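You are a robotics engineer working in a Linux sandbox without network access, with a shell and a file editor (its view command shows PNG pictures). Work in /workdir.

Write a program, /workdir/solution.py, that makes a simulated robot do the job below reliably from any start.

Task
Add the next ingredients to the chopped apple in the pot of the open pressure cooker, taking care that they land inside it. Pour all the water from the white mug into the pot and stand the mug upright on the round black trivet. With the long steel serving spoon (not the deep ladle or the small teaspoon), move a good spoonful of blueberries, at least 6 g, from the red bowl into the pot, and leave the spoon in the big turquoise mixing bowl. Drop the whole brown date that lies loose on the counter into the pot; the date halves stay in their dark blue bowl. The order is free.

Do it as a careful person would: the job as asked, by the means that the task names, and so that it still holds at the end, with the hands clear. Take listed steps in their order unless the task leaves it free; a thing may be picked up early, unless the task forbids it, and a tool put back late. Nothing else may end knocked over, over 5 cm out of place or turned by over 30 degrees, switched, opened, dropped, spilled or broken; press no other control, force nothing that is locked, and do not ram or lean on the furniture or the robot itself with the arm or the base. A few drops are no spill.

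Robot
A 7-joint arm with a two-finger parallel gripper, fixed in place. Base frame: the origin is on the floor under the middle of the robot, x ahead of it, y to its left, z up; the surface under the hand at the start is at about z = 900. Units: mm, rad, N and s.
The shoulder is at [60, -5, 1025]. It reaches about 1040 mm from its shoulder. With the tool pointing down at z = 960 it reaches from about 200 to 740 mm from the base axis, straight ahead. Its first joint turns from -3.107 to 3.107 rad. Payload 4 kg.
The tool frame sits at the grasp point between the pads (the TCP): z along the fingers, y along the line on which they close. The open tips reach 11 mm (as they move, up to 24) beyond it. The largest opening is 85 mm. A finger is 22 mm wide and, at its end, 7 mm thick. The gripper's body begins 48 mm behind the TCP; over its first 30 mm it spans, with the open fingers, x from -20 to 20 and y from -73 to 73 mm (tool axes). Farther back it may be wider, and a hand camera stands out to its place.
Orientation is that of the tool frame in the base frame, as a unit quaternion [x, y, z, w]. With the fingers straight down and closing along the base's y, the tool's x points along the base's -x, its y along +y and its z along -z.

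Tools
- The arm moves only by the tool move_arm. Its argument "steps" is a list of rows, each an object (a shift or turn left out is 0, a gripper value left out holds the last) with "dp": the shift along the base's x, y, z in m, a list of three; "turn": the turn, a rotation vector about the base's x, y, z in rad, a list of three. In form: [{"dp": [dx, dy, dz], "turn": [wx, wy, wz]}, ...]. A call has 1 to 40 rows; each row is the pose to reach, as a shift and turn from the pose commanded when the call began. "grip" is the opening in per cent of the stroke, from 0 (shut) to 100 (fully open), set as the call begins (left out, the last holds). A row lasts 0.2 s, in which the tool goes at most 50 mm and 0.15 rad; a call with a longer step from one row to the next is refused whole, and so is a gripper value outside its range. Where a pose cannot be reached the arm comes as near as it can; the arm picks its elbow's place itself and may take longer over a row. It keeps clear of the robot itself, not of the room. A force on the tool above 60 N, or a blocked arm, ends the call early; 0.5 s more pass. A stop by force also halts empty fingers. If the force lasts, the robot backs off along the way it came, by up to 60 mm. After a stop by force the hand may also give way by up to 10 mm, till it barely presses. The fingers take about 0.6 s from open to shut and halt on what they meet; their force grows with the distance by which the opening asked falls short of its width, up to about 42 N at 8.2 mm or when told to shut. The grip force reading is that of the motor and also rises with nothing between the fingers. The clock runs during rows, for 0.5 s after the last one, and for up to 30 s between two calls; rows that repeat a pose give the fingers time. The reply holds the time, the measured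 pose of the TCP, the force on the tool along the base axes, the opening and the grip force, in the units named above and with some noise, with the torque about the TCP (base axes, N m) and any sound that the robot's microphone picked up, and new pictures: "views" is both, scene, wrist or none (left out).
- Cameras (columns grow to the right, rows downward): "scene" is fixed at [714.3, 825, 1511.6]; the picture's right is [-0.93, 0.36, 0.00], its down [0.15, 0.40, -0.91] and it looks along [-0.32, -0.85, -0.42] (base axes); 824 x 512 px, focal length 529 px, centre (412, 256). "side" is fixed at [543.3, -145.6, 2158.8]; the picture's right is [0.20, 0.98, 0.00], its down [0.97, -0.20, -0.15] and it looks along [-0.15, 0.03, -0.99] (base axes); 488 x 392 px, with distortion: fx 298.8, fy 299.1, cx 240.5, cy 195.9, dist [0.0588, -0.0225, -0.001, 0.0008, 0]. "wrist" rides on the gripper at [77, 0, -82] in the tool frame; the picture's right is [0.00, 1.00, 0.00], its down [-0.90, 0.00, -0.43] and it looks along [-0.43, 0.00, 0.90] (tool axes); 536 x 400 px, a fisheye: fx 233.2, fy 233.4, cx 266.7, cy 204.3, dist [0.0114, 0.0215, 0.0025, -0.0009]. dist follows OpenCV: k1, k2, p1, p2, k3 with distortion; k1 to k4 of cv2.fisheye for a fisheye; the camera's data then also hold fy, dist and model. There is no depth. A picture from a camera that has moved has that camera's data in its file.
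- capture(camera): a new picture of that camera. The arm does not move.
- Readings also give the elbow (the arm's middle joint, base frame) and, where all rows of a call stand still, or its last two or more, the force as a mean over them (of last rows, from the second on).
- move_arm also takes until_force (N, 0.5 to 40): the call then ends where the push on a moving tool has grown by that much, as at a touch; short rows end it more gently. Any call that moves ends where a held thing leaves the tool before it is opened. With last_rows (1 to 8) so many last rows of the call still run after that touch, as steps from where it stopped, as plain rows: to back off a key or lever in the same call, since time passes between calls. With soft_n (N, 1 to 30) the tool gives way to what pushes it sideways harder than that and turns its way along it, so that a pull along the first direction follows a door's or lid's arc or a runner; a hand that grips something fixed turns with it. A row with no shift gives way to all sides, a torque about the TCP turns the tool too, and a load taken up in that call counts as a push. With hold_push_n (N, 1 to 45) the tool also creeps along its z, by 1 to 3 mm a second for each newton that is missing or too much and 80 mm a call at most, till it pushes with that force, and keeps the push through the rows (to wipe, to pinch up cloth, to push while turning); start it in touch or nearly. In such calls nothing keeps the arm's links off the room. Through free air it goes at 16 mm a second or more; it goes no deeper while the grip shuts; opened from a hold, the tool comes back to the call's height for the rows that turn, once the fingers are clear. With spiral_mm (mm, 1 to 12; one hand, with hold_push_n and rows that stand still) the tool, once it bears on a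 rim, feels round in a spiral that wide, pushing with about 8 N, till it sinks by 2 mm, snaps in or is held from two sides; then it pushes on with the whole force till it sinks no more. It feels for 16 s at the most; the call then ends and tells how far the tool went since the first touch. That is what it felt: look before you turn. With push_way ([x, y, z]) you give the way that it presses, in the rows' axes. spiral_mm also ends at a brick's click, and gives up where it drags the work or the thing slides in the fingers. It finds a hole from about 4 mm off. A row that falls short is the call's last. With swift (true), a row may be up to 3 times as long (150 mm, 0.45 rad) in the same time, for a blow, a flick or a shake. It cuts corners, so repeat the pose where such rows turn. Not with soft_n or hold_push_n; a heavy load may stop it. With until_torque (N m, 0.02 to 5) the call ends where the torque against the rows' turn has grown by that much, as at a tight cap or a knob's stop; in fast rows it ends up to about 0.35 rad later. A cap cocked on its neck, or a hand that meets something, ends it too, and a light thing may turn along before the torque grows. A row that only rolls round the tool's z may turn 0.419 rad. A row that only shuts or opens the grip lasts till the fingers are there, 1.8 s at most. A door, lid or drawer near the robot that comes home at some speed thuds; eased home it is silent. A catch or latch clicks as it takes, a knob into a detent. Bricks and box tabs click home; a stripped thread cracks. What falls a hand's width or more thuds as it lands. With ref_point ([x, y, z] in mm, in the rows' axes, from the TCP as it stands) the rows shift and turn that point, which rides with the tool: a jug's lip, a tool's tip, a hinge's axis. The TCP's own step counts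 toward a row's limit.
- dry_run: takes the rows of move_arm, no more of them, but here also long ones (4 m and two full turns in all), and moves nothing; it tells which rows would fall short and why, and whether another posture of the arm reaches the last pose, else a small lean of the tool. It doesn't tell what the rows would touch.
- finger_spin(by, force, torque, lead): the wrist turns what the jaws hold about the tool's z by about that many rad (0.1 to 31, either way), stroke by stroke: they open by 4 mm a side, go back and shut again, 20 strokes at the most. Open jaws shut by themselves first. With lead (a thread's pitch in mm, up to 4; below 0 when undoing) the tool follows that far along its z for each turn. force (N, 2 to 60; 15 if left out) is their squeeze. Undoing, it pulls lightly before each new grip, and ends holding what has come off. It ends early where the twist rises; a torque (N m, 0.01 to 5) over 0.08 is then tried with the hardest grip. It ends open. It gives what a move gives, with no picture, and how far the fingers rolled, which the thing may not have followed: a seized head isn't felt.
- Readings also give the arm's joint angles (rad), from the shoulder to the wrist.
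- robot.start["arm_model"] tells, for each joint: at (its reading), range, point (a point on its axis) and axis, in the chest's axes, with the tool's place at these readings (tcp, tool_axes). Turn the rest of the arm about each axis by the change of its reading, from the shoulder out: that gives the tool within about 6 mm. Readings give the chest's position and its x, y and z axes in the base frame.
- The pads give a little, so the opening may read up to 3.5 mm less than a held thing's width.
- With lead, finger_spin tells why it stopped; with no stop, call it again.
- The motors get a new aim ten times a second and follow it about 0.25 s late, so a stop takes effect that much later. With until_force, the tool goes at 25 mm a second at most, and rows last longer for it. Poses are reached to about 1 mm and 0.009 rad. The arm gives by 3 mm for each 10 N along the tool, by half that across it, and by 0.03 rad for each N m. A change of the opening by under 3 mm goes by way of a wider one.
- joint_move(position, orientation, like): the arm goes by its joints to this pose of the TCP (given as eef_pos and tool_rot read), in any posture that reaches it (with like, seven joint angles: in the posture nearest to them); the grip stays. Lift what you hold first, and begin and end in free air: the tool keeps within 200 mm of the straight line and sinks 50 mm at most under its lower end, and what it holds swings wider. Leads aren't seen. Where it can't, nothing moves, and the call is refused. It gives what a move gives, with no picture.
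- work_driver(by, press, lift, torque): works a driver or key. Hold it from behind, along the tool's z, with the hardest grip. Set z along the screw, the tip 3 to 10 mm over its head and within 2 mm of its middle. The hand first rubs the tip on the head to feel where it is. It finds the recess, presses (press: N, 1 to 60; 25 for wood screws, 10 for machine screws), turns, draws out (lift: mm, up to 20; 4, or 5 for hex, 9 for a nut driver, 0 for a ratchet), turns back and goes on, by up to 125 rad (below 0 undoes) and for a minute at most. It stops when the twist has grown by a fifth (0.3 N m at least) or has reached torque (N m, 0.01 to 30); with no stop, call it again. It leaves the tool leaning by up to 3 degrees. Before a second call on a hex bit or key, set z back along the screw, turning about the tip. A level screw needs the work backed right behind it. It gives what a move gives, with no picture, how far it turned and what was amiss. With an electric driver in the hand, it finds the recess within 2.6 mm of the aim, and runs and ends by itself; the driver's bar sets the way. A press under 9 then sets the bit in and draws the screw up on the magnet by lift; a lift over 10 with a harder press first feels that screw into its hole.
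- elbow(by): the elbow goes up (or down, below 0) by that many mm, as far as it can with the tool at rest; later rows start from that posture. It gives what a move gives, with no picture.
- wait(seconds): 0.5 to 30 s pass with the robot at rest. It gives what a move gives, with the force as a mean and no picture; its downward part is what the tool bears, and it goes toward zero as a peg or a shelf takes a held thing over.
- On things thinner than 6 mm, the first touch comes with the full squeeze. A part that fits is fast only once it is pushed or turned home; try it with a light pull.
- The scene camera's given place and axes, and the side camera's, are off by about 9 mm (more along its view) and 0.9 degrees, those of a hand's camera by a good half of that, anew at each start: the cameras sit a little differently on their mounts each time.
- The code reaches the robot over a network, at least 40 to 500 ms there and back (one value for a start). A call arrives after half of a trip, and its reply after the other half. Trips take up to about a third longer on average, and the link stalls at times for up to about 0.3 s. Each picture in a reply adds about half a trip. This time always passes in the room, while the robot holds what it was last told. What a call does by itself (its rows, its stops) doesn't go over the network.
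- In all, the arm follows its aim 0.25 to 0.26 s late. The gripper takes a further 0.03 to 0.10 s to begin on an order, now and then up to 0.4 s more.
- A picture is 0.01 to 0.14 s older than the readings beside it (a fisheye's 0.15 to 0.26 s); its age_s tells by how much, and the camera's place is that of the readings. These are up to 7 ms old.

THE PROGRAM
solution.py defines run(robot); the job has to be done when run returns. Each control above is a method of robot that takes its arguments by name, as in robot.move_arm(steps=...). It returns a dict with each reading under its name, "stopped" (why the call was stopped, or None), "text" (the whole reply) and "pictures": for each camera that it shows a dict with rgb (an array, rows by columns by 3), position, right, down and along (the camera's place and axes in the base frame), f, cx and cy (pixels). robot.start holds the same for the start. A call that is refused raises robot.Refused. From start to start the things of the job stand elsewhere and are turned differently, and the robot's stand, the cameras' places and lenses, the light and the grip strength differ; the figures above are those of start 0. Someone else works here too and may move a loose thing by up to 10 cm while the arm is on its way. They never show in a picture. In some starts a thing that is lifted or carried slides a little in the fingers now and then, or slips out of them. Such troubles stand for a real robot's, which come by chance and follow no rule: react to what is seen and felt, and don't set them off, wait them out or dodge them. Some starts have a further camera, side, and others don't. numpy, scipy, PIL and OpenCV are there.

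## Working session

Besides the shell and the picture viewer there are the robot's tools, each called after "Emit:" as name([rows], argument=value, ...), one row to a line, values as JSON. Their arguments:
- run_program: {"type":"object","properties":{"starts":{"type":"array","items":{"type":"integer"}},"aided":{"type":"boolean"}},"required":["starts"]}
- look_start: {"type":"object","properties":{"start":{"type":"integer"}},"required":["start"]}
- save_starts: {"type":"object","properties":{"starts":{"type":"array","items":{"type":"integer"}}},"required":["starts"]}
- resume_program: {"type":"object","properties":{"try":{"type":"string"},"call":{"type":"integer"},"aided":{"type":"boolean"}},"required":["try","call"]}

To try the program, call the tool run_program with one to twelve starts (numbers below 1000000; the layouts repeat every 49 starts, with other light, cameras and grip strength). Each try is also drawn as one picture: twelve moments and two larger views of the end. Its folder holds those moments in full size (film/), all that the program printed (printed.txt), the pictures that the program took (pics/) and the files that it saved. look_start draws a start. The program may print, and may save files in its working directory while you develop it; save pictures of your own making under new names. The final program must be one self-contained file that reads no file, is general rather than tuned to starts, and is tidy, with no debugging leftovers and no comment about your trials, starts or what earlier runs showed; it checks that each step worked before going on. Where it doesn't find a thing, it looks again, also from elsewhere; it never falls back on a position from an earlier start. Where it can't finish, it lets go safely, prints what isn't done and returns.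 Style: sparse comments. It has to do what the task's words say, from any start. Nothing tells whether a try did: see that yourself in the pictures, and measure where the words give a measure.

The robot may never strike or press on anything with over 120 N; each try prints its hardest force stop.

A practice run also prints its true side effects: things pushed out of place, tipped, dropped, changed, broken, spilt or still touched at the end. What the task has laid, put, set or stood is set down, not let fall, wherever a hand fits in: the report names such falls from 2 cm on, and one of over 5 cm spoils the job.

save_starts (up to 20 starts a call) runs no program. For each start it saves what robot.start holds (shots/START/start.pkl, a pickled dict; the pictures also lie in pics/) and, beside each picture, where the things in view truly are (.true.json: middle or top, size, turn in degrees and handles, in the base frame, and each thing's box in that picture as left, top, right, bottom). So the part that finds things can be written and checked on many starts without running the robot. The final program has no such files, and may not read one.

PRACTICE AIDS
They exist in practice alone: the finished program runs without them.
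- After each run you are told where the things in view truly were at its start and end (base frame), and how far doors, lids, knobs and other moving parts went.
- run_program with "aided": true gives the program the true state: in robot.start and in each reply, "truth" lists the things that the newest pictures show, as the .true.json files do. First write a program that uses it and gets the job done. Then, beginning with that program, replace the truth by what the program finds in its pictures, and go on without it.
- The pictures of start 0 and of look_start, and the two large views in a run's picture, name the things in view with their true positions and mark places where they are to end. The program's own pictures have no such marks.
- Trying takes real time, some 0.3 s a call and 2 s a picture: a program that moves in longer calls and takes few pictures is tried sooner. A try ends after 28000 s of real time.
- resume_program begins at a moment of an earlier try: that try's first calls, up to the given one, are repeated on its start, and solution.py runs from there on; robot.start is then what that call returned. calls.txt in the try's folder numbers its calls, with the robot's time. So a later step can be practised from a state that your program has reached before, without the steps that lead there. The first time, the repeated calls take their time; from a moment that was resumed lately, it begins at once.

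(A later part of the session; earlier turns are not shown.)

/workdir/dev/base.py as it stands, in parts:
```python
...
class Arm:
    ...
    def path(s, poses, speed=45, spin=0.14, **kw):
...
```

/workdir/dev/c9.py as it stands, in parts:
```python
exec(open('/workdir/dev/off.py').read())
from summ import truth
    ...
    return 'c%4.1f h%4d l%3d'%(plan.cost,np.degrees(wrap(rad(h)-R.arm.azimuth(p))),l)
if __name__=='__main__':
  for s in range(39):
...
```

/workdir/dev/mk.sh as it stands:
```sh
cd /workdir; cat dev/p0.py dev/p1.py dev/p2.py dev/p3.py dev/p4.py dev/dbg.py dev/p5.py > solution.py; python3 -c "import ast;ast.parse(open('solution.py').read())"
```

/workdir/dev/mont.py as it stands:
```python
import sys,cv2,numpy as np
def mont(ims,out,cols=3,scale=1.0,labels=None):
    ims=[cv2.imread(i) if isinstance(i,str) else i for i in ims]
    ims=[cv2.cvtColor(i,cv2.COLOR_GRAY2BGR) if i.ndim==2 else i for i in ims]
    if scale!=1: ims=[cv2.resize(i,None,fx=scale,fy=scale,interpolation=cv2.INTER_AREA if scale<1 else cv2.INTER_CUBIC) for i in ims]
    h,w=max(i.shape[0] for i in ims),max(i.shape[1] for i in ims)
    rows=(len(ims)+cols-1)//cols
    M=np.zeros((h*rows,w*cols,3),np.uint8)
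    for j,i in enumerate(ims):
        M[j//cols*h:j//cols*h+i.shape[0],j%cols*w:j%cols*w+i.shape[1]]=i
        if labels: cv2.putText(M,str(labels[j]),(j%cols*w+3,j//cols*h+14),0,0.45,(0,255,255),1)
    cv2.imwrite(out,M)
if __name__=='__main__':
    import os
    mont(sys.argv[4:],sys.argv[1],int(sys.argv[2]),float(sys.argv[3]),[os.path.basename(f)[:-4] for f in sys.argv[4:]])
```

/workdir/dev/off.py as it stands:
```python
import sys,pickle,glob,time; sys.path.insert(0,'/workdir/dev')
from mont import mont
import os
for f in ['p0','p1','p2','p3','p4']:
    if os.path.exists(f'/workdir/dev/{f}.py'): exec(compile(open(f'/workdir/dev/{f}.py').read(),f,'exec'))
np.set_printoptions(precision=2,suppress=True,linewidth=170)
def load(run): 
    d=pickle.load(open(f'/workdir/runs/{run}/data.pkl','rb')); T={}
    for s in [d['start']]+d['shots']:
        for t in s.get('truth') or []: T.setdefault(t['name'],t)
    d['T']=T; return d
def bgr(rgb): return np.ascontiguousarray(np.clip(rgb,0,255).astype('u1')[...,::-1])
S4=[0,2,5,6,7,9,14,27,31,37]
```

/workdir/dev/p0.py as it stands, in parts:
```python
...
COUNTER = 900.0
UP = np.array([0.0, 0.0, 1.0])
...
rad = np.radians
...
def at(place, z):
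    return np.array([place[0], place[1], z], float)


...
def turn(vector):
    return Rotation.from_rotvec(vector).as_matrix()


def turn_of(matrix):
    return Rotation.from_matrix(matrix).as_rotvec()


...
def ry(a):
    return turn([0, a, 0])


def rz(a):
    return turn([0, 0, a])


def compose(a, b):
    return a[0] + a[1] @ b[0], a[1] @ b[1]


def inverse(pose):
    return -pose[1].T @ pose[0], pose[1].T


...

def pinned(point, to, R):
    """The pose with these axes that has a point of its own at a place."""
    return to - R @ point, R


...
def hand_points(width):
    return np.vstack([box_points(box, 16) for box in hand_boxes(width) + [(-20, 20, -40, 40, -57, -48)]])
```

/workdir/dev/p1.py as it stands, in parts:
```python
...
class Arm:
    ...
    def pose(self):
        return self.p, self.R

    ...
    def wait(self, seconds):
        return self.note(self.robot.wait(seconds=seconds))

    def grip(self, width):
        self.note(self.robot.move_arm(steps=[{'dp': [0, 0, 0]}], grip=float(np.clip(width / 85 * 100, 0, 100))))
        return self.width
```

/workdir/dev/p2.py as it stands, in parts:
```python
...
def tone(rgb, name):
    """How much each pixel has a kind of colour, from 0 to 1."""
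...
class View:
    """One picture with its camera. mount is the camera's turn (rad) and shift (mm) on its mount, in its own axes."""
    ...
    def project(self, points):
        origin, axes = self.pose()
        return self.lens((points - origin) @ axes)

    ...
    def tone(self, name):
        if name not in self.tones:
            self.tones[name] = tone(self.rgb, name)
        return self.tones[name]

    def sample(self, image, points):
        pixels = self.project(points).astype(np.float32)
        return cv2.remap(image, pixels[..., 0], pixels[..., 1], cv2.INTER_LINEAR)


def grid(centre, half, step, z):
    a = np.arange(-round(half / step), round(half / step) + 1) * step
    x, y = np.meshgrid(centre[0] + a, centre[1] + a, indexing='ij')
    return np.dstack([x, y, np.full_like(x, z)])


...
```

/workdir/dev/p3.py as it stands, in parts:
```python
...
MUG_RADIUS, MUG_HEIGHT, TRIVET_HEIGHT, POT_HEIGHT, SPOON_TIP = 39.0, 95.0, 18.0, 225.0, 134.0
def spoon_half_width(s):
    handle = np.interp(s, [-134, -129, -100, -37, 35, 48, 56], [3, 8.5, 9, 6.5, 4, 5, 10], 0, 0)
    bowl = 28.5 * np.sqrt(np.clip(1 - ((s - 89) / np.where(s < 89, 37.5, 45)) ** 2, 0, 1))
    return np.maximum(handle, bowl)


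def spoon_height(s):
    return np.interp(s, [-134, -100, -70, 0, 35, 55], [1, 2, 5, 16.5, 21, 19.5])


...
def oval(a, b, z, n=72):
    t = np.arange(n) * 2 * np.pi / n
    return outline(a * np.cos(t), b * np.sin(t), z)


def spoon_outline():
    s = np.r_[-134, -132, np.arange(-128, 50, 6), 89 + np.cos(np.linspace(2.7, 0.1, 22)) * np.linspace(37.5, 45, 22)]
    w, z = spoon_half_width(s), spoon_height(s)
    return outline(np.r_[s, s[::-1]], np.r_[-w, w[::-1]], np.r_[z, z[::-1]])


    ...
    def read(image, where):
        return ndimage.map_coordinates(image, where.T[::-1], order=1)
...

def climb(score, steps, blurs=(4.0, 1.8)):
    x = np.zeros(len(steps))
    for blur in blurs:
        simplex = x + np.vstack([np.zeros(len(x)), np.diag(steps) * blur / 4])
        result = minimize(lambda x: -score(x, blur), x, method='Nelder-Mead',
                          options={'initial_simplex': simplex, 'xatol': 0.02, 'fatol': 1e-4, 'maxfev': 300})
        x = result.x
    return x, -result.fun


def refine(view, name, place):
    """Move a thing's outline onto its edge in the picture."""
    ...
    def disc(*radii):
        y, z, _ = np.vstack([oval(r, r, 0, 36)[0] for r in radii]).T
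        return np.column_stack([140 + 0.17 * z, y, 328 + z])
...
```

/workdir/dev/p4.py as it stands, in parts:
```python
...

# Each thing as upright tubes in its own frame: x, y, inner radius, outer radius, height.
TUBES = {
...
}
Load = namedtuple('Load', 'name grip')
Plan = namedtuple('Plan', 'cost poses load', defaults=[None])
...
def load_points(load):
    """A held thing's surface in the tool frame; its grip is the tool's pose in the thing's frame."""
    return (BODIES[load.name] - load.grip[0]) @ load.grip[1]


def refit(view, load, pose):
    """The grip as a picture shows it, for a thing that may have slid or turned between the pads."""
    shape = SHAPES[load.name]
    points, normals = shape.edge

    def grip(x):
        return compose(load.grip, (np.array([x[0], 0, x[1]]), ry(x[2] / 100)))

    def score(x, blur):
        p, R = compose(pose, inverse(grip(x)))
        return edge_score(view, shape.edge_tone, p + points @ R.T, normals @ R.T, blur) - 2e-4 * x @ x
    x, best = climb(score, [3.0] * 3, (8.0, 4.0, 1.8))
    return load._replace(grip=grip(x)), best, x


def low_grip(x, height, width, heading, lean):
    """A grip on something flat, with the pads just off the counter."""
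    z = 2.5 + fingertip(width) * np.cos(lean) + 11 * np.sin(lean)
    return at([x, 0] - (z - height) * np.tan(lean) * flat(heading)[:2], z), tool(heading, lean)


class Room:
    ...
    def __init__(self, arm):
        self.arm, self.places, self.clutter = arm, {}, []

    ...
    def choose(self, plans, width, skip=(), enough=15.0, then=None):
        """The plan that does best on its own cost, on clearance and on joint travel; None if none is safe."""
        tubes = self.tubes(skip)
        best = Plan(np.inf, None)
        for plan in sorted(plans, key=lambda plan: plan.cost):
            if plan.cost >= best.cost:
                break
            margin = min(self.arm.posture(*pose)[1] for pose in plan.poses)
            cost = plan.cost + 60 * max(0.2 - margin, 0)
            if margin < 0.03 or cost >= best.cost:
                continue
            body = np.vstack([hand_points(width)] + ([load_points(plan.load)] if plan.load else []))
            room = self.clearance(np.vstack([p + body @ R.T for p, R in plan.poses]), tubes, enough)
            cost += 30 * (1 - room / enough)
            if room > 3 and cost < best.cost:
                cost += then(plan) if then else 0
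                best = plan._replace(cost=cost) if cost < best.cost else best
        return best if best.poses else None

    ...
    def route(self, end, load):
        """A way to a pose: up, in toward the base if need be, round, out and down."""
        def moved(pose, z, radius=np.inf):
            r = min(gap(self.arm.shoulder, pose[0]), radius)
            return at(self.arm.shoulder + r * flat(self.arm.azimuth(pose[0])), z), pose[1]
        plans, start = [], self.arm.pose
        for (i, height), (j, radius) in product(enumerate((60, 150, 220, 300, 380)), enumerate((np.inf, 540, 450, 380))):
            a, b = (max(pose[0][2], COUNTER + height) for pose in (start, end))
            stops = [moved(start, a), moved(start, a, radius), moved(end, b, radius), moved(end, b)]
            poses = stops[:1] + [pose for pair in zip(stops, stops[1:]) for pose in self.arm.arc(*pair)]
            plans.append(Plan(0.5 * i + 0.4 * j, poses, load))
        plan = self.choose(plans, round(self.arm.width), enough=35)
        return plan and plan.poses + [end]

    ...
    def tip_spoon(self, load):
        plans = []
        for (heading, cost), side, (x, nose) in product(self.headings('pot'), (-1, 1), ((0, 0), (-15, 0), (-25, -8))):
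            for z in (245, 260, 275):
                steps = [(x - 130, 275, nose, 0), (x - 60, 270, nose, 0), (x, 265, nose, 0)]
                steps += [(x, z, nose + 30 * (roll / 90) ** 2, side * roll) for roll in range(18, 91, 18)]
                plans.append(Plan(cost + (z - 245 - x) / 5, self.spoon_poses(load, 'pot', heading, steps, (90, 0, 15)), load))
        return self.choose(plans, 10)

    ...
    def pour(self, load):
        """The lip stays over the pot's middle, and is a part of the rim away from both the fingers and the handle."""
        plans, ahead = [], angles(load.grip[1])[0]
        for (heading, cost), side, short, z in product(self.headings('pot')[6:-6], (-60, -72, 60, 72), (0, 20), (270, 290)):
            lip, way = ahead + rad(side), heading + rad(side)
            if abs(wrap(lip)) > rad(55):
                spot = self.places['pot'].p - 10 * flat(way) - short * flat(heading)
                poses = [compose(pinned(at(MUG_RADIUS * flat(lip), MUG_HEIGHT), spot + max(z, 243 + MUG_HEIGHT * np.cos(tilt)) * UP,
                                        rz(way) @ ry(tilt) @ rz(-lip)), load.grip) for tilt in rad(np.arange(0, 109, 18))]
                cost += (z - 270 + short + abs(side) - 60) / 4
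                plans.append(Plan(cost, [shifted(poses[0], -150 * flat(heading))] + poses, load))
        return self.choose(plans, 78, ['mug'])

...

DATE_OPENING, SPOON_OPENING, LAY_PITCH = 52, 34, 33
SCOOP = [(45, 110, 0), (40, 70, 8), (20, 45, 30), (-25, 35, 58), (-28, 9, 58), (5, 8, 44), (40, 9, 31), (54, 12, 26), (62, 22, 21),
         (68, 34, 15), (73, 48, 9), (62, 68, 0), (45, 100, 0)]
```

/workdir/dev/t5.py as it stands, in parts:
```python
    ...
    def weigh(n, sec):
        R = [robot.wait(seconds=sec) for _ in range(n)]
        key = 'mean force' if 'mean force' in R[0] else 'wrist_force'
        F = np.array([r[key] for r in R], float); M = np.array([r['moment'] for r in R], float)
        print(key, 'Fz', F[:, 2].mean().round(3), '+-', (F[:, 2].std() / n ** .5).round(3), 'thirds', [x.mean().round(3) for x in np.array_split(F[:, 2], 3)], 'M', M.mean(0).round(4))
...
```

Emit:
resume_program(try="012_start4", call=105, aided=true)

```text
start 4: the program ran to its end; ended at 214 s after 6 calls; force stops 0; side effects: spilled 10 ml or g; serving spoon is still touched; something was spilt; picture: runs/013_start4/film.png
truly, at the start (base frame, mm): mug middle [477.0, -421.0, 947.0], turned 109.0 degrees; inner pot middle [832.0, -150.0, 1056.0], turned -57.0 degrees; trivet middle [440.0, -30.0, 909.0], turned -90.0 degrees; serving spoon middle [304.0, -277.0, 911.0], turned 71.0 degrees; blueberry bowl middle [574.0, 294.0, 928.0], turned -16.0 degrees; mixing bowl middle [330.0, 140.0, 943.0], turned -90.0 degrees; date middle [417.0, -282.0, 910.0], turned 139.0 degrees; spatula middle [617.0, -35.0, 927.0], turned 64.0 degrees; pressure key middle [709.0, -186.0, 1053.0], slid to -0.0 (shut 0.0, open 2.0); steam key middle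 [709.0, -186.0, 1032.0], slid to -0.0 (shut 0.0, open 2.0); stop key middle [709.0, -186.0, 1004.0], slid to -0.0 (shut 0.0, open 2.0); minutes dial middle [719.0, -225.0, 976.0], turned to 0.0 degrees (shut 0.0, open 270.0); apple piece middle [785.0, -176.0, 1057.0], turned 129.0 degrees; apple piece middle [802.0, -95.0, 1050.0], turned -147.0 degrees; apple piece middle [801.0, -144.0, 1055.0], turned -113.0 degrees; apple piece middle [796.0, -199.0, 1041.0], turned 93.0 degrees
truly, at the end (base frame, mm): mug middle [477.0, -421.0, 947.0], turned 109.0 degrees; inner pot middle [832.0, -150.0, 1056.0], turned -57.0 degrees; trivet middle [440.0, -30.0, 909.0], turned -90.0 degrees; serving spoon middle [258.0, 503.0, 1093.0], turned -30.0 degrees; blueberry bowl middle [574.0, 294.0, 928.0], turned -16.0 degrees; mixing bowl middle [330.0, 140.0, 943.0], turned -90.0 degrees; date middle [870.0, -152.0, 1056.0], turned 32.0 degrees; apple middle [600.0, 640.0, 933.0], turned -40.0 degrees; top left drawer unit drawer middle [477.0, 630.0, 771.0], slid to 0.0 (shut 0.0, open 475.0); apple middle [575.0, 735.0, 933.0], turned 10.0 degrees; oats dish middle [645.0, 550.0, 923.0], turned -90.0 degrees
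truly, parts that move: pressure key slides from 0 (shut) to 2 (open) mm: -0 at the start, -0 to -0 on the way, -0 at the end; steam key slides from 0 (shut) to 2 (open) mm: -0 at the start, -0 to -0 on the way, -0 at the end; stop key slides from 0 (shut) to 2 (open) mm: -0 at the start, -0 to -0 on the way, -0 at the end; minutes dial turns from 0 (shut) to 270 (open) degrees: 0 at the start, 0 to 0 on the way, 0 at the end; dial turns from 0 (shut) to 355 (open) degrees: 0 at the start, 0 to 0 on the way, 0 at the end; top right drawer unit drawer slides from 0 (shut) to 475 (open) mm: 0 at the start, 0 to 0 on the way, 0 at the end; top left drawer unit drawer slides from 0 (shut) to 475 (open) mm: 0 at the start, 0 to 0 on the way, 0 at the end
```

```bash
cd /workdir; ls runs/013_start4/pics | tail -3; python3 - <<'E'
import sys,glob; sys.path.insert(0,'dev')
from mont import mont
import cv2
fs=sorted(glob.glob('runs/013_start4/pics/*wrist.png'))[-2:]
mont([cv2.imread(f) for f in fs],'v/a.png',2,1.6,fs)
E
```

```text
133_wrist.png
137_wrist.json
137_wrist.png
```

View /workdir/v/a.png

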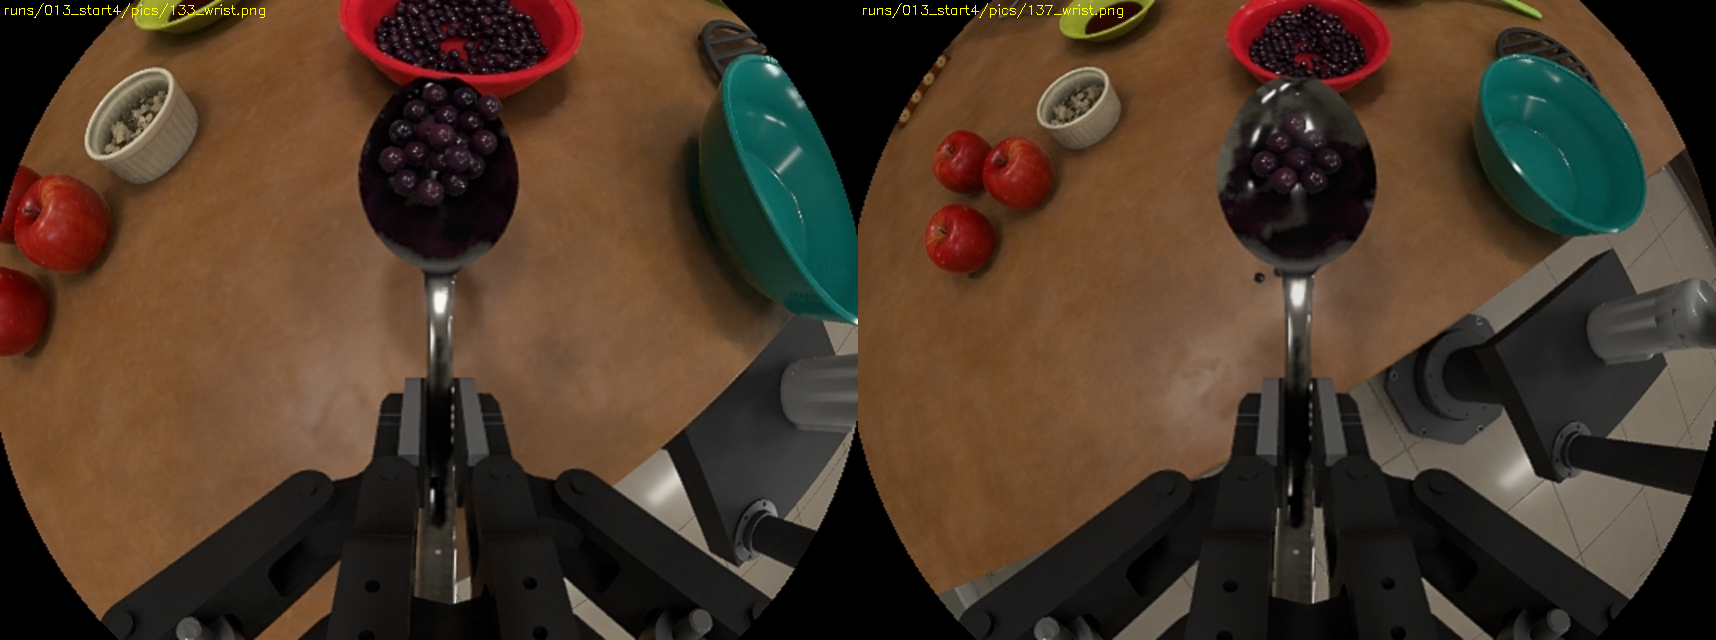

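```bash
cd /workdir
cat > dev/h1.py <<'E'
exec(open('/workdir/dev/off.py').read())
import re
def mount_of(run):
    l=[l for l in open(f'/workdir/runs/{run}/log.txt') if l.startswith('calib')][0]
    return np.array([float(x) for x in l[l.index('[')+1:l.index(']')].split()])
def pose_of(s): return np.array(s['eef'],float),Rotation.from_quat(s['quat']).as_matrix()
def tr(s,n):
    return ([t for t in s['truth'] or [] if t['name']==n] or [None])[0]
if __name__=='__main__':
  ims=[];L=[]
  for run,cs in [('012_start0',[68,71,77,96]),('012_start4',[87,90,101,120])]:
    d=load(run); m=mount_of(run)
    for s in d['shots']:
        if s['call'] in cs:
            v=View(s,m,s['width']); t=tr(s,'serving spoon')
            R=rz(rad(t['yaw']))@ry(rad(t['tilt'])*(1 if s['tag']=='lay' else 0)); p=np.array(t['centre'])-R@[0,0,10.8]
            px=v.project(p+SHAPES['spoon'].edge[0]@R.T)
            im=cv2.resize(bgr(255*(s['rgb']/255.)**0.6),None,fx=3,fy=3,interpolation=cv2.INTER_CUBIC)
            for x,y in (px+0.5)*3-0.5: cv2.circle(im,(int(round(x)),int(round(y))),2,(0,255,0),-1)
            ims.append(np.ascontiguousarray(im[60:760,590:1010])); L.append('%s %d %s'%(run,s['call'],t['tilt']))
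  mont(ims,'/workdir/v/a.png',4,1,L)
E
python3 dev/h1.py
```

```text
(no output)
```

View /workdir/v/a.png

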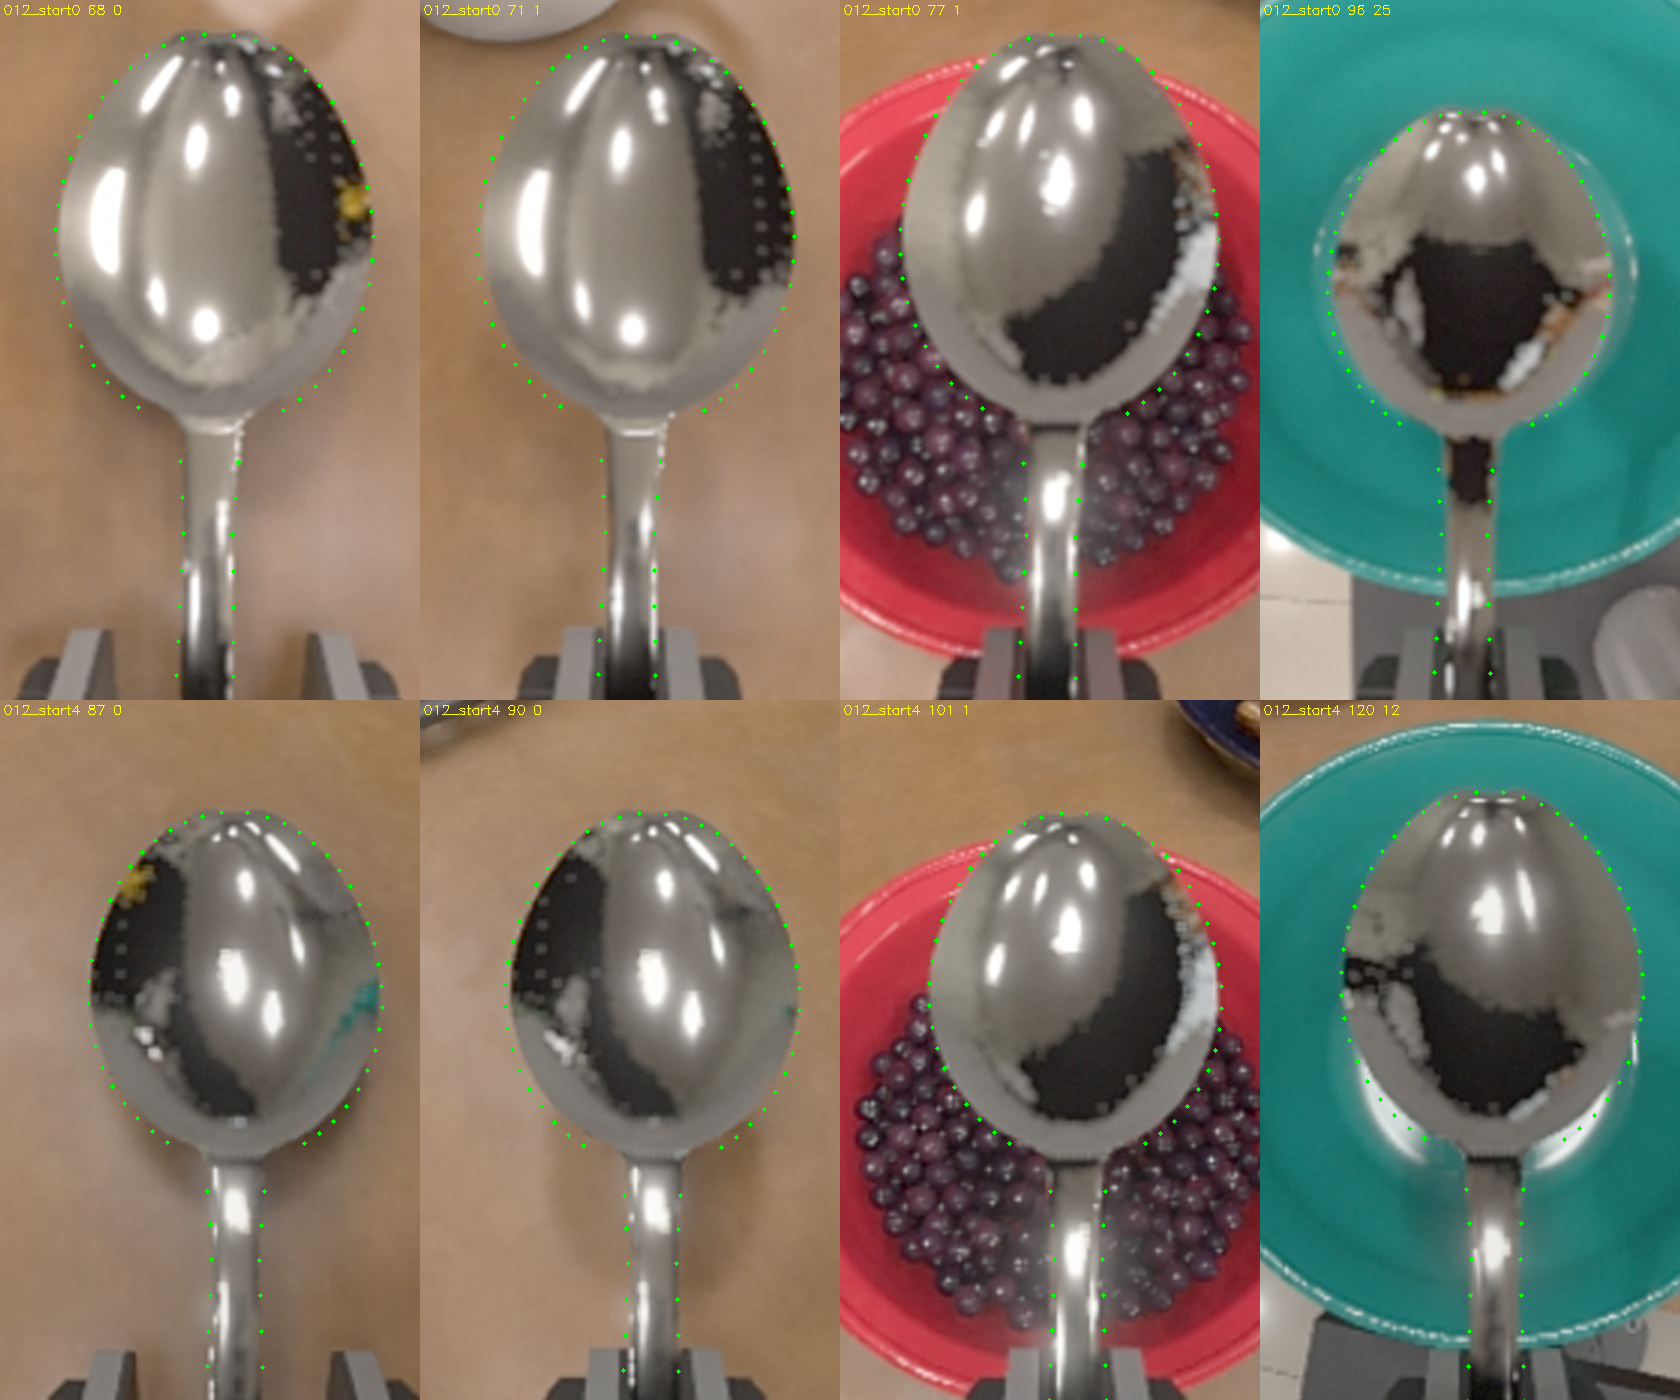

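```bash
cd /workdir; cat > dev/h2.py <<'E'
exec(open('/workdir/dev/h1.py').read().split("if __name__")[0])
# measure the spoon's outline on its rim plane
acc=[]
for run,cs in [('012_start0',[66,68]),('012_start4',[85,87])]:
    d=load(run); m=mount_of(run)
    for s in d['shots']:
        if s['call'] in cs:
            v=View(s,m,s['width']); t=tr(s,'serving spoon')
            pl=refine(v,'spoon',Place(at(t['centre'],900),rad(t['yaw']),0)); R=rz(pl.yaw)
            S=np.arange(30,145,0.25); Y=np.arange(-40,40.01,0.25)
            P=np.dstack(np.broadcast_arrays(S[:,None],Y[None],19.5+0*Y[None]))
            im=v.sample(v.tone('steel'),pl.p+P@R.T)
            w=[(im[i]>0.5).sum()*0.125 for i in range(len(S))]
            wf=[]
            for i in range(len(S)):
                k=np.where(im[i]>0.5)[0]; wf.append((k[-1]-k[0]+1)*0.125 if len(k) else 0)
            ss=np.array([40,46,48,50,52,54,56,60,65,70,80,90,100,110,120,125,128,130,132,133,134,135])
            print(run,s['call'],(pl.p-t['centre'])[:2],np.interp(ss,S,wf).round(1))
print(ss); print(spoon_half_width(ss).round(1))
E
python3 dev/h2.py; python3 - <<'E'
import pickle
d=pickle.load(open('/workdir/runs/012_start4/data.pkl','rb'))
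w=[l for l in d['log'] if l[0]=='wait'][-1]; print({k:v for k,v in w[3].items()})
E
```

```text
012_start0 66 [-0.69 -0.96] [19.6 18.2 16.4 15.9 12.9 13.9 15.2 19.6 22.2 24.6 28.1 29.  27.1 24.  20.  16.8 13.9 11.8  8.8  7.   0.   0. ]
012_start0 68 [-0.65 -1.21] [18.5 13.2 12.4 12.9 12.4 12.1 13.2 17.8 21.5 24.1 27.8 28.5 27.1 24.2 19.8 16.2 14.  11.9  9.8  8.6  3.   2.6]
012_start4 85 [0.88 0.64] [ 6.8  7.2  6.8  6.1  6.8  9.8 13.1 17.6 22.1 26.8 31.4 29.2 30.8 25.4 20.1 16.6 14.1 12.1  9.6  7.6  0.   0. ]
012_start4 87 [0.73 0.7 ] [10.2 11.9 12.4 13.1  7.  11.5 14.5 18.2 21.9 26.2 29.6 29.  27.2 21.9 19.1 16.1 14.  11.   9.1  7.6  0.   0. ]
[ 40  46  48  50  52  54  56  60  65  70  80  90 100 110 120 125 128 130 132 133 134 135]
[ 4.4  4.8  5.   6.2  7.5 10.2 13.5 18.1 21.9 24.6 27.7 28.5 27.6 25.2 20.7 17.1 14.2 11.7  8.4  6.   0.   0. ]
{'stopped': None, 'text': 'time_s: 316.1\neef_pos: [438.2, -30.4, 997.1]\ntool_rot: [0.851, 0.314, 0.395, -0.143]\nwrist_force: [-0.4, -0.7, -2.1]\nmean force: [0.35, -0.04, -2.88]\nmoment: [0.03, 0.0, -0.02]\nwidth: 77.4\nfinger_force: 27.7\njoint angles: [-1.026, 0.183, -0.318, 2.278, -1.117, 0.92, 2.25]\nelbow: [92.5, -66.9, 1439.6]\nchest position: [-0.1, -0.1, 1024.7]\nchest axes: [[1.0, 0.0, 0.0], [0.0, 1.0, 0.0], [0.0, 0.0, 1.0]]', 'time_s': 316.1, 'eef_pos': [438.2, -30.4, 997.1], 'tool_rot': [0.851, 0.314, 0.395, -0.143], 'wrist_force': [-0.4, -0.7, -2.1], 'mean force': [0.35, -0.04, -2.88], 'moment': [0.03, 0.0, -0.02], 'width': 77.4, 'finger_force': 27.7, 'joint angles': [-1.026, 0.183, -0.318, 2.278, -1.117, 0.92, 2.25], 'elbow': [92.5, -66.9, 1439.6], 'chest position': [-0.1, -0.1, 1024.7], 'chest axes': [[1.0, 0.0, 0.0], [0.0, 1.0, 0.0], [0.0, 0.0, 1.0]]}
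```

```bash
cd /workdir; cat > dev/h3.py <<'E'
exec(open('/workdir/dev/h1.py').read().split("if __name__")[0])
def contrast(view, points, normals, blur):
    pixels = view.project(points)
    across = view.project(points + normals) - pixels
    across *= blur / np.linalg.norm(across, axis=-1, keepdims=True)
    image = view.smooth
    def read(where):
        where = np.atleast_3d(where.T).T.astype(np.float32)
        return cv2.remap(image, where[..., 0], where[..., 1], cv2.INTER_LINEAR)
    step = np.linalg.norm(read(pixels - across) - read(pixels + across), axis=-1)
    return np.tanh(step / 0.4).mean(-1)
def poses_of(load, pose, X):
    """thing's frames for slides X = (along, up, pitch, side)"""
    g, G = load.grip
    T = Rotation.from_rotvec(np.outer(X[:, 2], G[:, 1])).as_matrix()
    return T
def refit2(view, load, pose, edge, prior=(15,6,rad(20),1.5)):
    points, normals = edge
    view.smooth = np.log(cv2.GaussianBlur(view.rgb, (0, 0), 0.7) + 15)
    g, G = load.grip
    ahead = np.cross(G[:, 1], UP); ahead*=np.sign(ahead@G[:,0])
    B = np.array([ahead, UP, G[:, 1]]) @ G      # in tool frame
    local, nl = (points - g) @ G, normals @ G
    def score(X, blur):
        X = np.atleast_2d(X)
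        T = pose[1] @ Rotation.from_rotvec(np.outer(X[:, 2] / 100, [0, 1, 0])).as_matrix()
        P = pose[0] + (local + (X[:, [0, 1, 3]] @ B)[:, None]) @ T.transpose(0, 2, 1)
        return contrast(view, P, nl @ T.transpose(0, 2, 1), blur) - 0.05 * ((X / [15, 5, 30, 2]) ** 2).sum(1)
    X = np.array(list(product(np.arange(-16, 16.1, 1), (-3,0,3), np.arange(-36, 36.1, 1.5), [0])))
    x0 = X[score(X, 2.5).argmax()]
    x, best = climb(lambda x, blur: score(x0 + x, blur)[0], [2.0] * 4, (2.5, 1.5))
    x = x + x0
    Tt = ry(x[2] / 100)
    thing = (Tt @ (-g @ G + x[[0, 1, 3]] @ B), Tt @ G.T)
    return load._replace(grip=inverse(thing)), best, x
def spoon_edge():
    p,n=SHAPES['spoon'].edge; k=p[:,0]>30
    return p[k]-SHR*n[k],n[k]
import sys
SHR=float(sys.argv[1]) if len(sys.argv)>1 else 0
if __name__=='__main__':
  for run in sys.argv[2:]:
    d=load(run); m=mount_of(run)
    for s in d['shots']:
        if s.get('load'):
            n=s['load']; L=Load(n,s['grip']); pose=pose_of(s); v=View(s,m,s['width']); t=tr(s,{'spoon':'serving spoon'}.get(n,n))
            if n=='spoon': edge=spoon_edge()
            else: edge=tuple(np.vstack(z) for z in zip(oval(39.3,39.3,94,48),oval(35,35,94,48)))
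            t0=time.time(); L2,sc,x=refit2(v,L,pose,edge); dt=time.time()-t0
            o=''
            for l in (L,L2):
                p,R=compose(pose,inverse(l.grip)); c=p+R@([19,0,47.5] if n=='mug' else [0,0,10.8])
                if t: o+=' | %s dt %.0f'%(((np.array(t['centre'])-c)).round(1),t['tilt']-np.degrees(np.arccos(R[2,2])))
            print(run,s['call'],s['tag'],'%.2f'%sc,x.round(1),o,'%.1fs'%dt)
E
python3 dev/h3.py 0.4 012_start0 012_start4
```

```text
012_start0 71 take spoon 0.68 [ 1.4  0.1 -2.6  0.8]  | [0.2 0.2 0.3] dt 1 | [1.  1.1 0.3] dt -0 0.1s
012_start0 77 scoop 0.90 [ 0.8  0.2 -0.4  0.9]  | [-0.5  0.8  0.4] dt 0 | [-0.6  2.   0.2] dt 0 0.1s
012_start0 81 scoop 0.88 [ 1.6 -0.1 -0.2  0.8]  | [-0.8  0.1  0.7] dt 2 | [-1.8  1.5  0.9] dt 1 0.1s
012_start0 85 tip 0.87 [ 2.5  0.1 -9.8  0.5]  | [-0.9  0.2 -0. ] dt 6 | [-1.4  0.9  0.1] dt 1 0.1s
012_start0 88 tip 0.82 [  2.8   0.1 -11.    0.1]  | [-0.8 -0.3  0.4] dt 1 | [-1.4 -0.   0.7] dt -2 0.1s
012_start0 90 tip 0.82 [  2.9   0.1 -10.7   0.1]  | [-1.5  0.2 -0.1] dt 6 | [-2.3  0.5  0.1] dt -0 0.1s
012_start0 96 lay 0.90 [  1.4  -0.2 -17.    0.3]  | [-2.   0.4 -0.1] dt 10 | [-0.1  0.8 -0.3] dt 1 0.1s
012_start0 118 take mug 0.69 [ 0.2  2.4 -4.7  0.1]  | [ 1.  -0.6 -0.3] dt -0 | [ 0.3 -1.1 -1.8] dt -2 0.2s
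012_start0 122 pour 0.73 [-0.1  3.   2.6  0.4]  | [-0.3  0.8  0.3] dt -0 | [-0.5  1.4 -3.2] dt -1 0.2s
012_start0 126 pour 0.66 [0.4 0.1 7.4 0.6]  | [-1.  -0.2 -0.8] dt -0 | [-3.7  0.2 -0.2] dt 1 0.2s
012_start0 136 stand 0.72 [-0.9  3.4 -4.1  0.8]  | [-1.   0.4  0.2] dt -0 | [-0.6  2.3 -2.5] dt -2 0.2s
012_start4 90 take spoon 0.77 [ 0.2 -0.2 -0.1  0.1]  | [-1.4 -1.5  0. ] dt -0 | [-1.6 -1.5  0.2] dt -0 0.1s
012_start4 101 scoop 0.91 [-0.6  0.3 -1.4 -0.3]  | [-2.1  0.6 -0.5] dt 1 | [-1.6 -0.1 -0.7] dt -0 0.1s
012_start4 105 scoop 0.90 [-3.6  0.7  5.8  0.2]  | [-1.6  0.8 -0.4] dt 2 | [ 0.6 -0.3 -1.1] dt 0 0.1s
012_start4 109 tip 0.91 [-1.9 -0.8  5.7 -0.2]  | [-2.2  0.2 -0.2] dt 4 | [-1.5 -0.1  0.4] dt 0 0.1s
012_start4 112 tip 0.87 [-2.  -0.1  4.8  0.4]  | [-1.7  0.5  1.3] dt -3 | [-1.   0.4  0.4] dt -1 0.1s
012_start4 114 tip 0.90 [-1.4 -0.4  5.5 -0.3]  | [-1.5  0.  -0.2] dt 3 | [-1.2 -0.3  0. ] dt 0 0.1s
012_start4 120 lay 0.94 [-1.   0.9  5.  -0.3]  | [-1.2 -0.5  0.7] dt -3 | [-1.3 -0.9 -0.3] dt -0 0.1s
012_start4 143 take mug 0.70 [-1.   2.5  6.9  0.6]  | [-0.6 -1.8 -0.5] dt -0 | [-0.3 -0.6 -1.9] dt -4 0.2s
012_start4 147 pour 0.78 [-0.7  3.2 -1.8 -0.6]  | [ 1.3 -0.5 -0.1] dt -0 | [ 2.3 -1.3 -3.6] dt -1 0.2s
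012_start4 151 pour 0.64 [-0.6  2.1  3.6  0.5]  | [ 1.5 -0.9  0.3] dt -0 | [ 0.3 -2.   0.5] dt 1 0.2s
012_start4 159 stand 0.79 [0.6 2.4 6.1 0.3]  | [ 1.5  0.5 -0.2] dt -0 | [-0.4 -0.9 -1.7] dt -3 0.2s
```

```bash
cd /workdir; python3 - <<'E'
import pickle,glob
for f in sorted(glob.glob('runs/*/data.pkl')):
    if '004_' in f or '012_' in f: continue
    d=pickle.load(open(f,'rb')); print(f,[(s['call'],s['tag']) for s in d['shots'] if s['cam']=='wrist' and 8<s['width']<13][:40])
E
grep -h calib runs/0{08,09,10,11}*/log.txt
```

```text
runs/003_start0/data.pkl []
runs/005_start10/data.pkl []
runs/006_start7/data.pkl []
runs/007_start7/data.pkl []
runs/008_start0/data.pkl []
runs/009_start9/data.pkl [(32, 'take spoon'), (34, 'take spoon'), (36, 'near red bowl'), (39, 'scoop'), (41, 'scoop'), (43, 'scoop'), (45, 'scoop'), (47, 'scoop'), (49, 'scoop'), (51, 'scoop'), (53, 'scoop'), (55, 'near pot'), (57, 'tip'), (59, 'tip'), (61, 'tip'), (63, 'tip'), (65, 'tip'), (67, 'tip'), (69, 'tip'), (71, 'near mixing bowl'), (73, 'lay'), (75, 'lay')]
runs/011_start9/data.pkl [(40, 'take spoon'), (42, 'take spoon'), (44, 'near red bowl')]
calib 901.8216364430119 1191 0.485933665771654 [-0.01   0.005 -0.013 -1.4   -1.134 -0.797]
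calib 902.0140015254831 1158 0.487327077724899 [-0.01   0.005 -0.013 -1.885 -1.068 -0.658]grep: runs/010*/log.txt: No such file or directory
```

```bash
cd /workdir; mkdir -p dev/old && cp dev/p[0-5].py dev/old/ && python3 - <<'E'
import re
p4=open('dev/p4.py').read()
p3=open('dev/p3.py').read()
p2=open('dev/p2.py').read()
p1=open('dev/p1.py').read()

# --- refit
a=p4.index('def refit('); b=p4.index('def low_grip(')
p4=p4[:a]+'''def refit(view, load, pose):
    """The grip as a picture shows it, for a thing that may have slid or turned between the pads, and its score."""
    p, R = load.grip
    points, normals = (RIMS[load.name][0] - p) @ R, RIMS[load.name][1] @ R
    ways = np.array([np.cross(R[:, 1], UP), UP, R[:, 1]]) @ R
    image = np.log(cv2.GaussianBlur(view.rgb, (0, 0), 0.7) + 15)

    def scores(slides, blur):
        turns = (pose[1] @ turn(np.outer(slides[:, 3] / 100, [0, 1, 0]))).transpose(0, 2, 1)
        rims = pose[0] + (points + (slides[:, :3] @ ways)[:, None]) @ turns
        return contrast(view, image, rims, normals @ turns, blur) - 0.05 * ((slides / SLIDES[load.name]) ** 2).sum(1)
    along, up = SLIDES[load.name][:2]
    coarse = np.array(list(product(np.arange(-along, along + 1), np.arange(-up, up + 1, 3), [0], np.arange(-48, 49, 2))))
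    start = coarse[scores(coarse, 2.5).argmax()]
    x, score = climb(lambda x, blur: scores((start + x)[None], blur)[0], [2.0] * 4, (2.5, 1.5))
    x += start
    tilt = ry(x[3] / 100)
    return load._replace(grip=inverse((tilt @ (x[:3] @ ways - p @ R), tilt @ R.T))), score


'''+p4[b:]
p4=p4.replace('''Load = namedtuple('Load', 'name grip')''','''RIMS = {'spoon': spoon_outline(30), 'mug': [np.vstack(part) for part in zip(oval(39.3, 39.3, 96, 36), oval(35, 35, 96, 36))]}
SLIDES = {'spoon': (15, 6, 2, 30), 'mug': (9, 18, 2, 20)}
Load = namedtuple('Load', 'name grip')''')
p3=p3.replace('''def spoon_outline():
    s = np.r_[-134, -132, np.arange(-128, 50, 6), 89 + np.cos(np.linspace(2.7, 0.1, 22)) * np.linspace(37.5, 45, 22)]
    w, z = spoon_half_width(s), spoon_height(s)''','''def spoon_outline(first=-SPOON_TIP):
    s = np.r_[-134, -132, np.arange(-128, 50, 6), 89 + np.cos(np.linspace(2.7, 0.1, 22)) * np.linspace(37.5, 45, 22)]
    s = s[s >= first]
    w, z = spoon_half_width(s), spoon_height(s)''').replace('bowl = 28.5 *','bowl = 28.1 *')
p3=p3.replace('''def climb(''','''def contrast(view, image, points, normals, blur):
    """How clear an edge of any colour lies along each of several outlines."""
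    pixels = view.project(points)
    across = view.project(points + normals) - pixels
    across *= blur / np.linalg.norm(across, axis=-1, keepdims=True)
    inner, outer = (cv2.remap(image, (pixels + side * across).astype(np.float32), None, cv2.INTER_LINEAR) for side in (-1, 1))
    return np.tanh(np.linalg.norm(inner - outer, axis=-1) / 0.4).mean(-1)


def climb(''')
p3+='''

def share(view, colour, centre, radius):
    """The share of a level disc that has a colour, so far as the picture shows the disc."""
    points = grid(centre, radius, 2.0, centre[2])
    seen = view.sample(view.open, points) * (np.linalg.norm(points - centre, axis=-1) < radius)
    return float((view.sample(view.tone(colour), points) * seen).sum() / max(seen.sum(), 1))
'''
# --- planners
p4=p4[:p4.index('\n\nDATE_OPENING, SPOON_OPENING')]
p4=p4.replace('''# Each thing as upright tubes''','''DATE_OPENING, SPOON_OPENING, LAY_PITCH, CARRY_PITCH = 52, 34, 33, -7
# The way of the spoon's tip through the berries: ahead of the bowl's middle, above the counter, and the spoon's pitch.
SCOOP = [(45, 110, 0), (40, 70, 8), (20, 45, 30), (-25, 35, 58), (-28, 9, 58), (5, 8, 44), (40, 9, 31), (54, 12, 26),
         (62, 22, 21), (68, 34, 15), (73, 48, 9), (62, 68, 0), (50, 95, -5), (45, 135, CARRY_PITCH)]
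# Each thing as upright tubes''')
p4=p4.replace("self.arm, self.places, self.clutter = arm, {}, []","self.arm, self.places, self.clutter, self.tried = arm, {}, [], []")
p4=p4.replace('''            cost = plan.cost + 60 * max(0.2 - margin, 0)
''','''            cost = plan.cost + 60 * max(0.2 - margin, 0) + 5 * sum(apart(plan.poses[0], pose) < 60 for pose in self.tried)
''').replace("does best on its own cost, on clearance and on joint travel; None","does best on its own cost, clearance, joint travel and not having been tried; None")
p4=p4.replace('''        plans, start = [], self.arm.pose
        for (i, height), (j, radius) in product(enumerate((60, 150, 220, 300, 380)), enumerate((np.inf, 540, 450, 380))):
            a, b = (max(pose[0][2], COUNTER + height) for pose in (start, end))
''','''        plans, start, width = [], self.arm.pose, round(self.arm.width)
        for (i, height), (j, radius) in product(enumerate((110, 180, 260, 340)), enumerate((np.inf, 540, 450, 380))):
            a, b = (max(p[2], COUNTER + height - (carried(width, load) @ R[2]).min()) for p, R in (start, end))
''').replace("plan = self.choose(plans, round(self.arm.width), enough=35)","plan = self.choose(plans, width, enough=35)")
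p4=p4.replace("body = np.vstack([hand_points(width)] + ([load_points(plan.load)] if plan.load else []))","body = carried(width, plan.load)")
p4=p4.replace('''def refit(''','''def carried(width, load):
    return np.vstack([hand_points(width)] + ([load_points(load)] if load else []))


def refit(''')
p4=p4.replace("steps = [(x - 130, 275, nose, 0), (x - 60, 270, nose, 0), (x, 265, nose, 0)]","steps = [(x - 130, 285, CARRY_PITCH, 0), (x - 60, 280, CARRY_PITCH, 0), (x, 265, nose, 0)]")
p4=p4.replace("for tilt in rad(np.arange(0, 109, 18))]","for tilt in rad(np.arange(0, 137, 17))]")
p0=open('dev/p0.py').read()
p0=p0.replace('''def pinned(''','''def apart(a, b):
    return np.linalg.norm(a[0] - b[0]) + 100 * np.linalg.norm(turn_of(a[1] @ b[1].T))


def pinned(''')
p1=p1.replace('''    def grip(self, width):''','''    def weigh(self):
        return -self.wait(2.0)['mean force'][2]

    def grip(self, width):''')
for n,s in (('p0',p0),('p1',p1),('p3',p3),('p4',p4)): open(f'dev/{n}.py','w').write(s)
E
timeout 500 python3 dev/c9.py | awk '{print}' | cut -c1-4,100-200
```

```text
 0 D.8 h -86 l 65 a  26|c 6.7 h   3|c 6.6 h  60 4s
 1 D.6 h  81 l 65 a  -9|c 7.2 h -18|c 6.6 h  60 5s
 2 D.3 h -19 l 65 a -18|c 7.2 h -18|c 4.1 h  60 6s
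 3 D  NONE       3s
 4 D  NONE       2s
 5 D.8 h -35 l 65 a -18|c 7.2 h -18|c 4.2 h  60 11s
 6 D.0 h -71 l 65 a   9|c 7.2 h  18|c 2.5 h  45 4s
 7 D.2 h  63 l 65 a   0|c 6.7 h   3|c 6.6 h  60 6s
 8 D.4 h  34 l 65 a  18|c 6.7 h   3|c 6.6 h  60 8s
 9 D.7 h -76 l 64 a   0|c 6.7 h   3|c 6.7 h  60 6s
10 D.0 h  21 l 65 a   0|c 7.2 h -18|c 3.8 h  60 6s
11 D.7 h -49 l 65 a   0|c 6.7 h   3|c 6.6 h  60 7s
12 D.1 h  51 l 65 a   0|c 6.7 h   3|c11.0 h  60 6s
13 D  NONE       2s
14 D.3 h -93 l 64 a  36|c 9.2 h  18|c 6.2 h  60 5s
15 D.0 h  80 l 65 a -45|c 7.2 h -18|c 6.6 h  60 4s
16 D.3 h  80 l 65 a -36|c 7.2 h -18|c 6.7 h  60 4s
17 D.7 h  77 l 65 a   0|c 6.7 h   3|c 6.7 h  60 7s
18 D.0 h -41 l 65 a -36|c 7.2 h -18|c 6.7 h  60 6s
19 D.6 h -34 l 65 a   0|c 7.2 h -18|c 4.2 h  60 4s
20 D.7 h  24 l 65 a  26|c 6.7 h   3|c 6.6 h  60 8s
21 D.8 h -23 l 65 a   0|c 7.2 h -18|c 6.2 h  60 8s
22 D  NONE       2s
23 D.9 h  25 l 65 a   0|c 6.7 h   3|c 6.7 h  60 6s
24 D.5 h  78 l 65 a  -9|c 7.2 h -18|c 6.7 h  60 5s
25 D.3 h -87 l 65 a  53|c 6.7 h   3|c 6.7 h  60 3s
26 D.5 h  78 l 65 a  -9|c 7.2 h -18|c 6.6 h  60 6s
27 D.7 h -79 l 65 a  45|c 6.7 h   3|c 6.6 h  60 2s
28 D  NONE       2s
29 D.8 h  92 l 65 a -53|c 7.2 h -18|c10.8 h  45 3s
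30 D  NONE       2s
31 D.8 h -42 l 65 a -18|c 7.2 h -18|c 6.7 h  60 7s
32 D.3 h -38 l 65 a -26|c 7.2 h -18|c 6.7 h  60 8s
33 D  NONE       2s
34 D.6 h -45 l 65 a   0|c 6.7 h   3|c 6.7 h  60 6s
35 D  NONE       2s
36 D.5 h -63 l 65 a   0|c 7.2 h -18|c 3.8 h  60 6s
37 D.8 h  67 l 65 a   0|c 7.2 h -18|c 7.8 h  60 6s
38 D  NONE       2s
```

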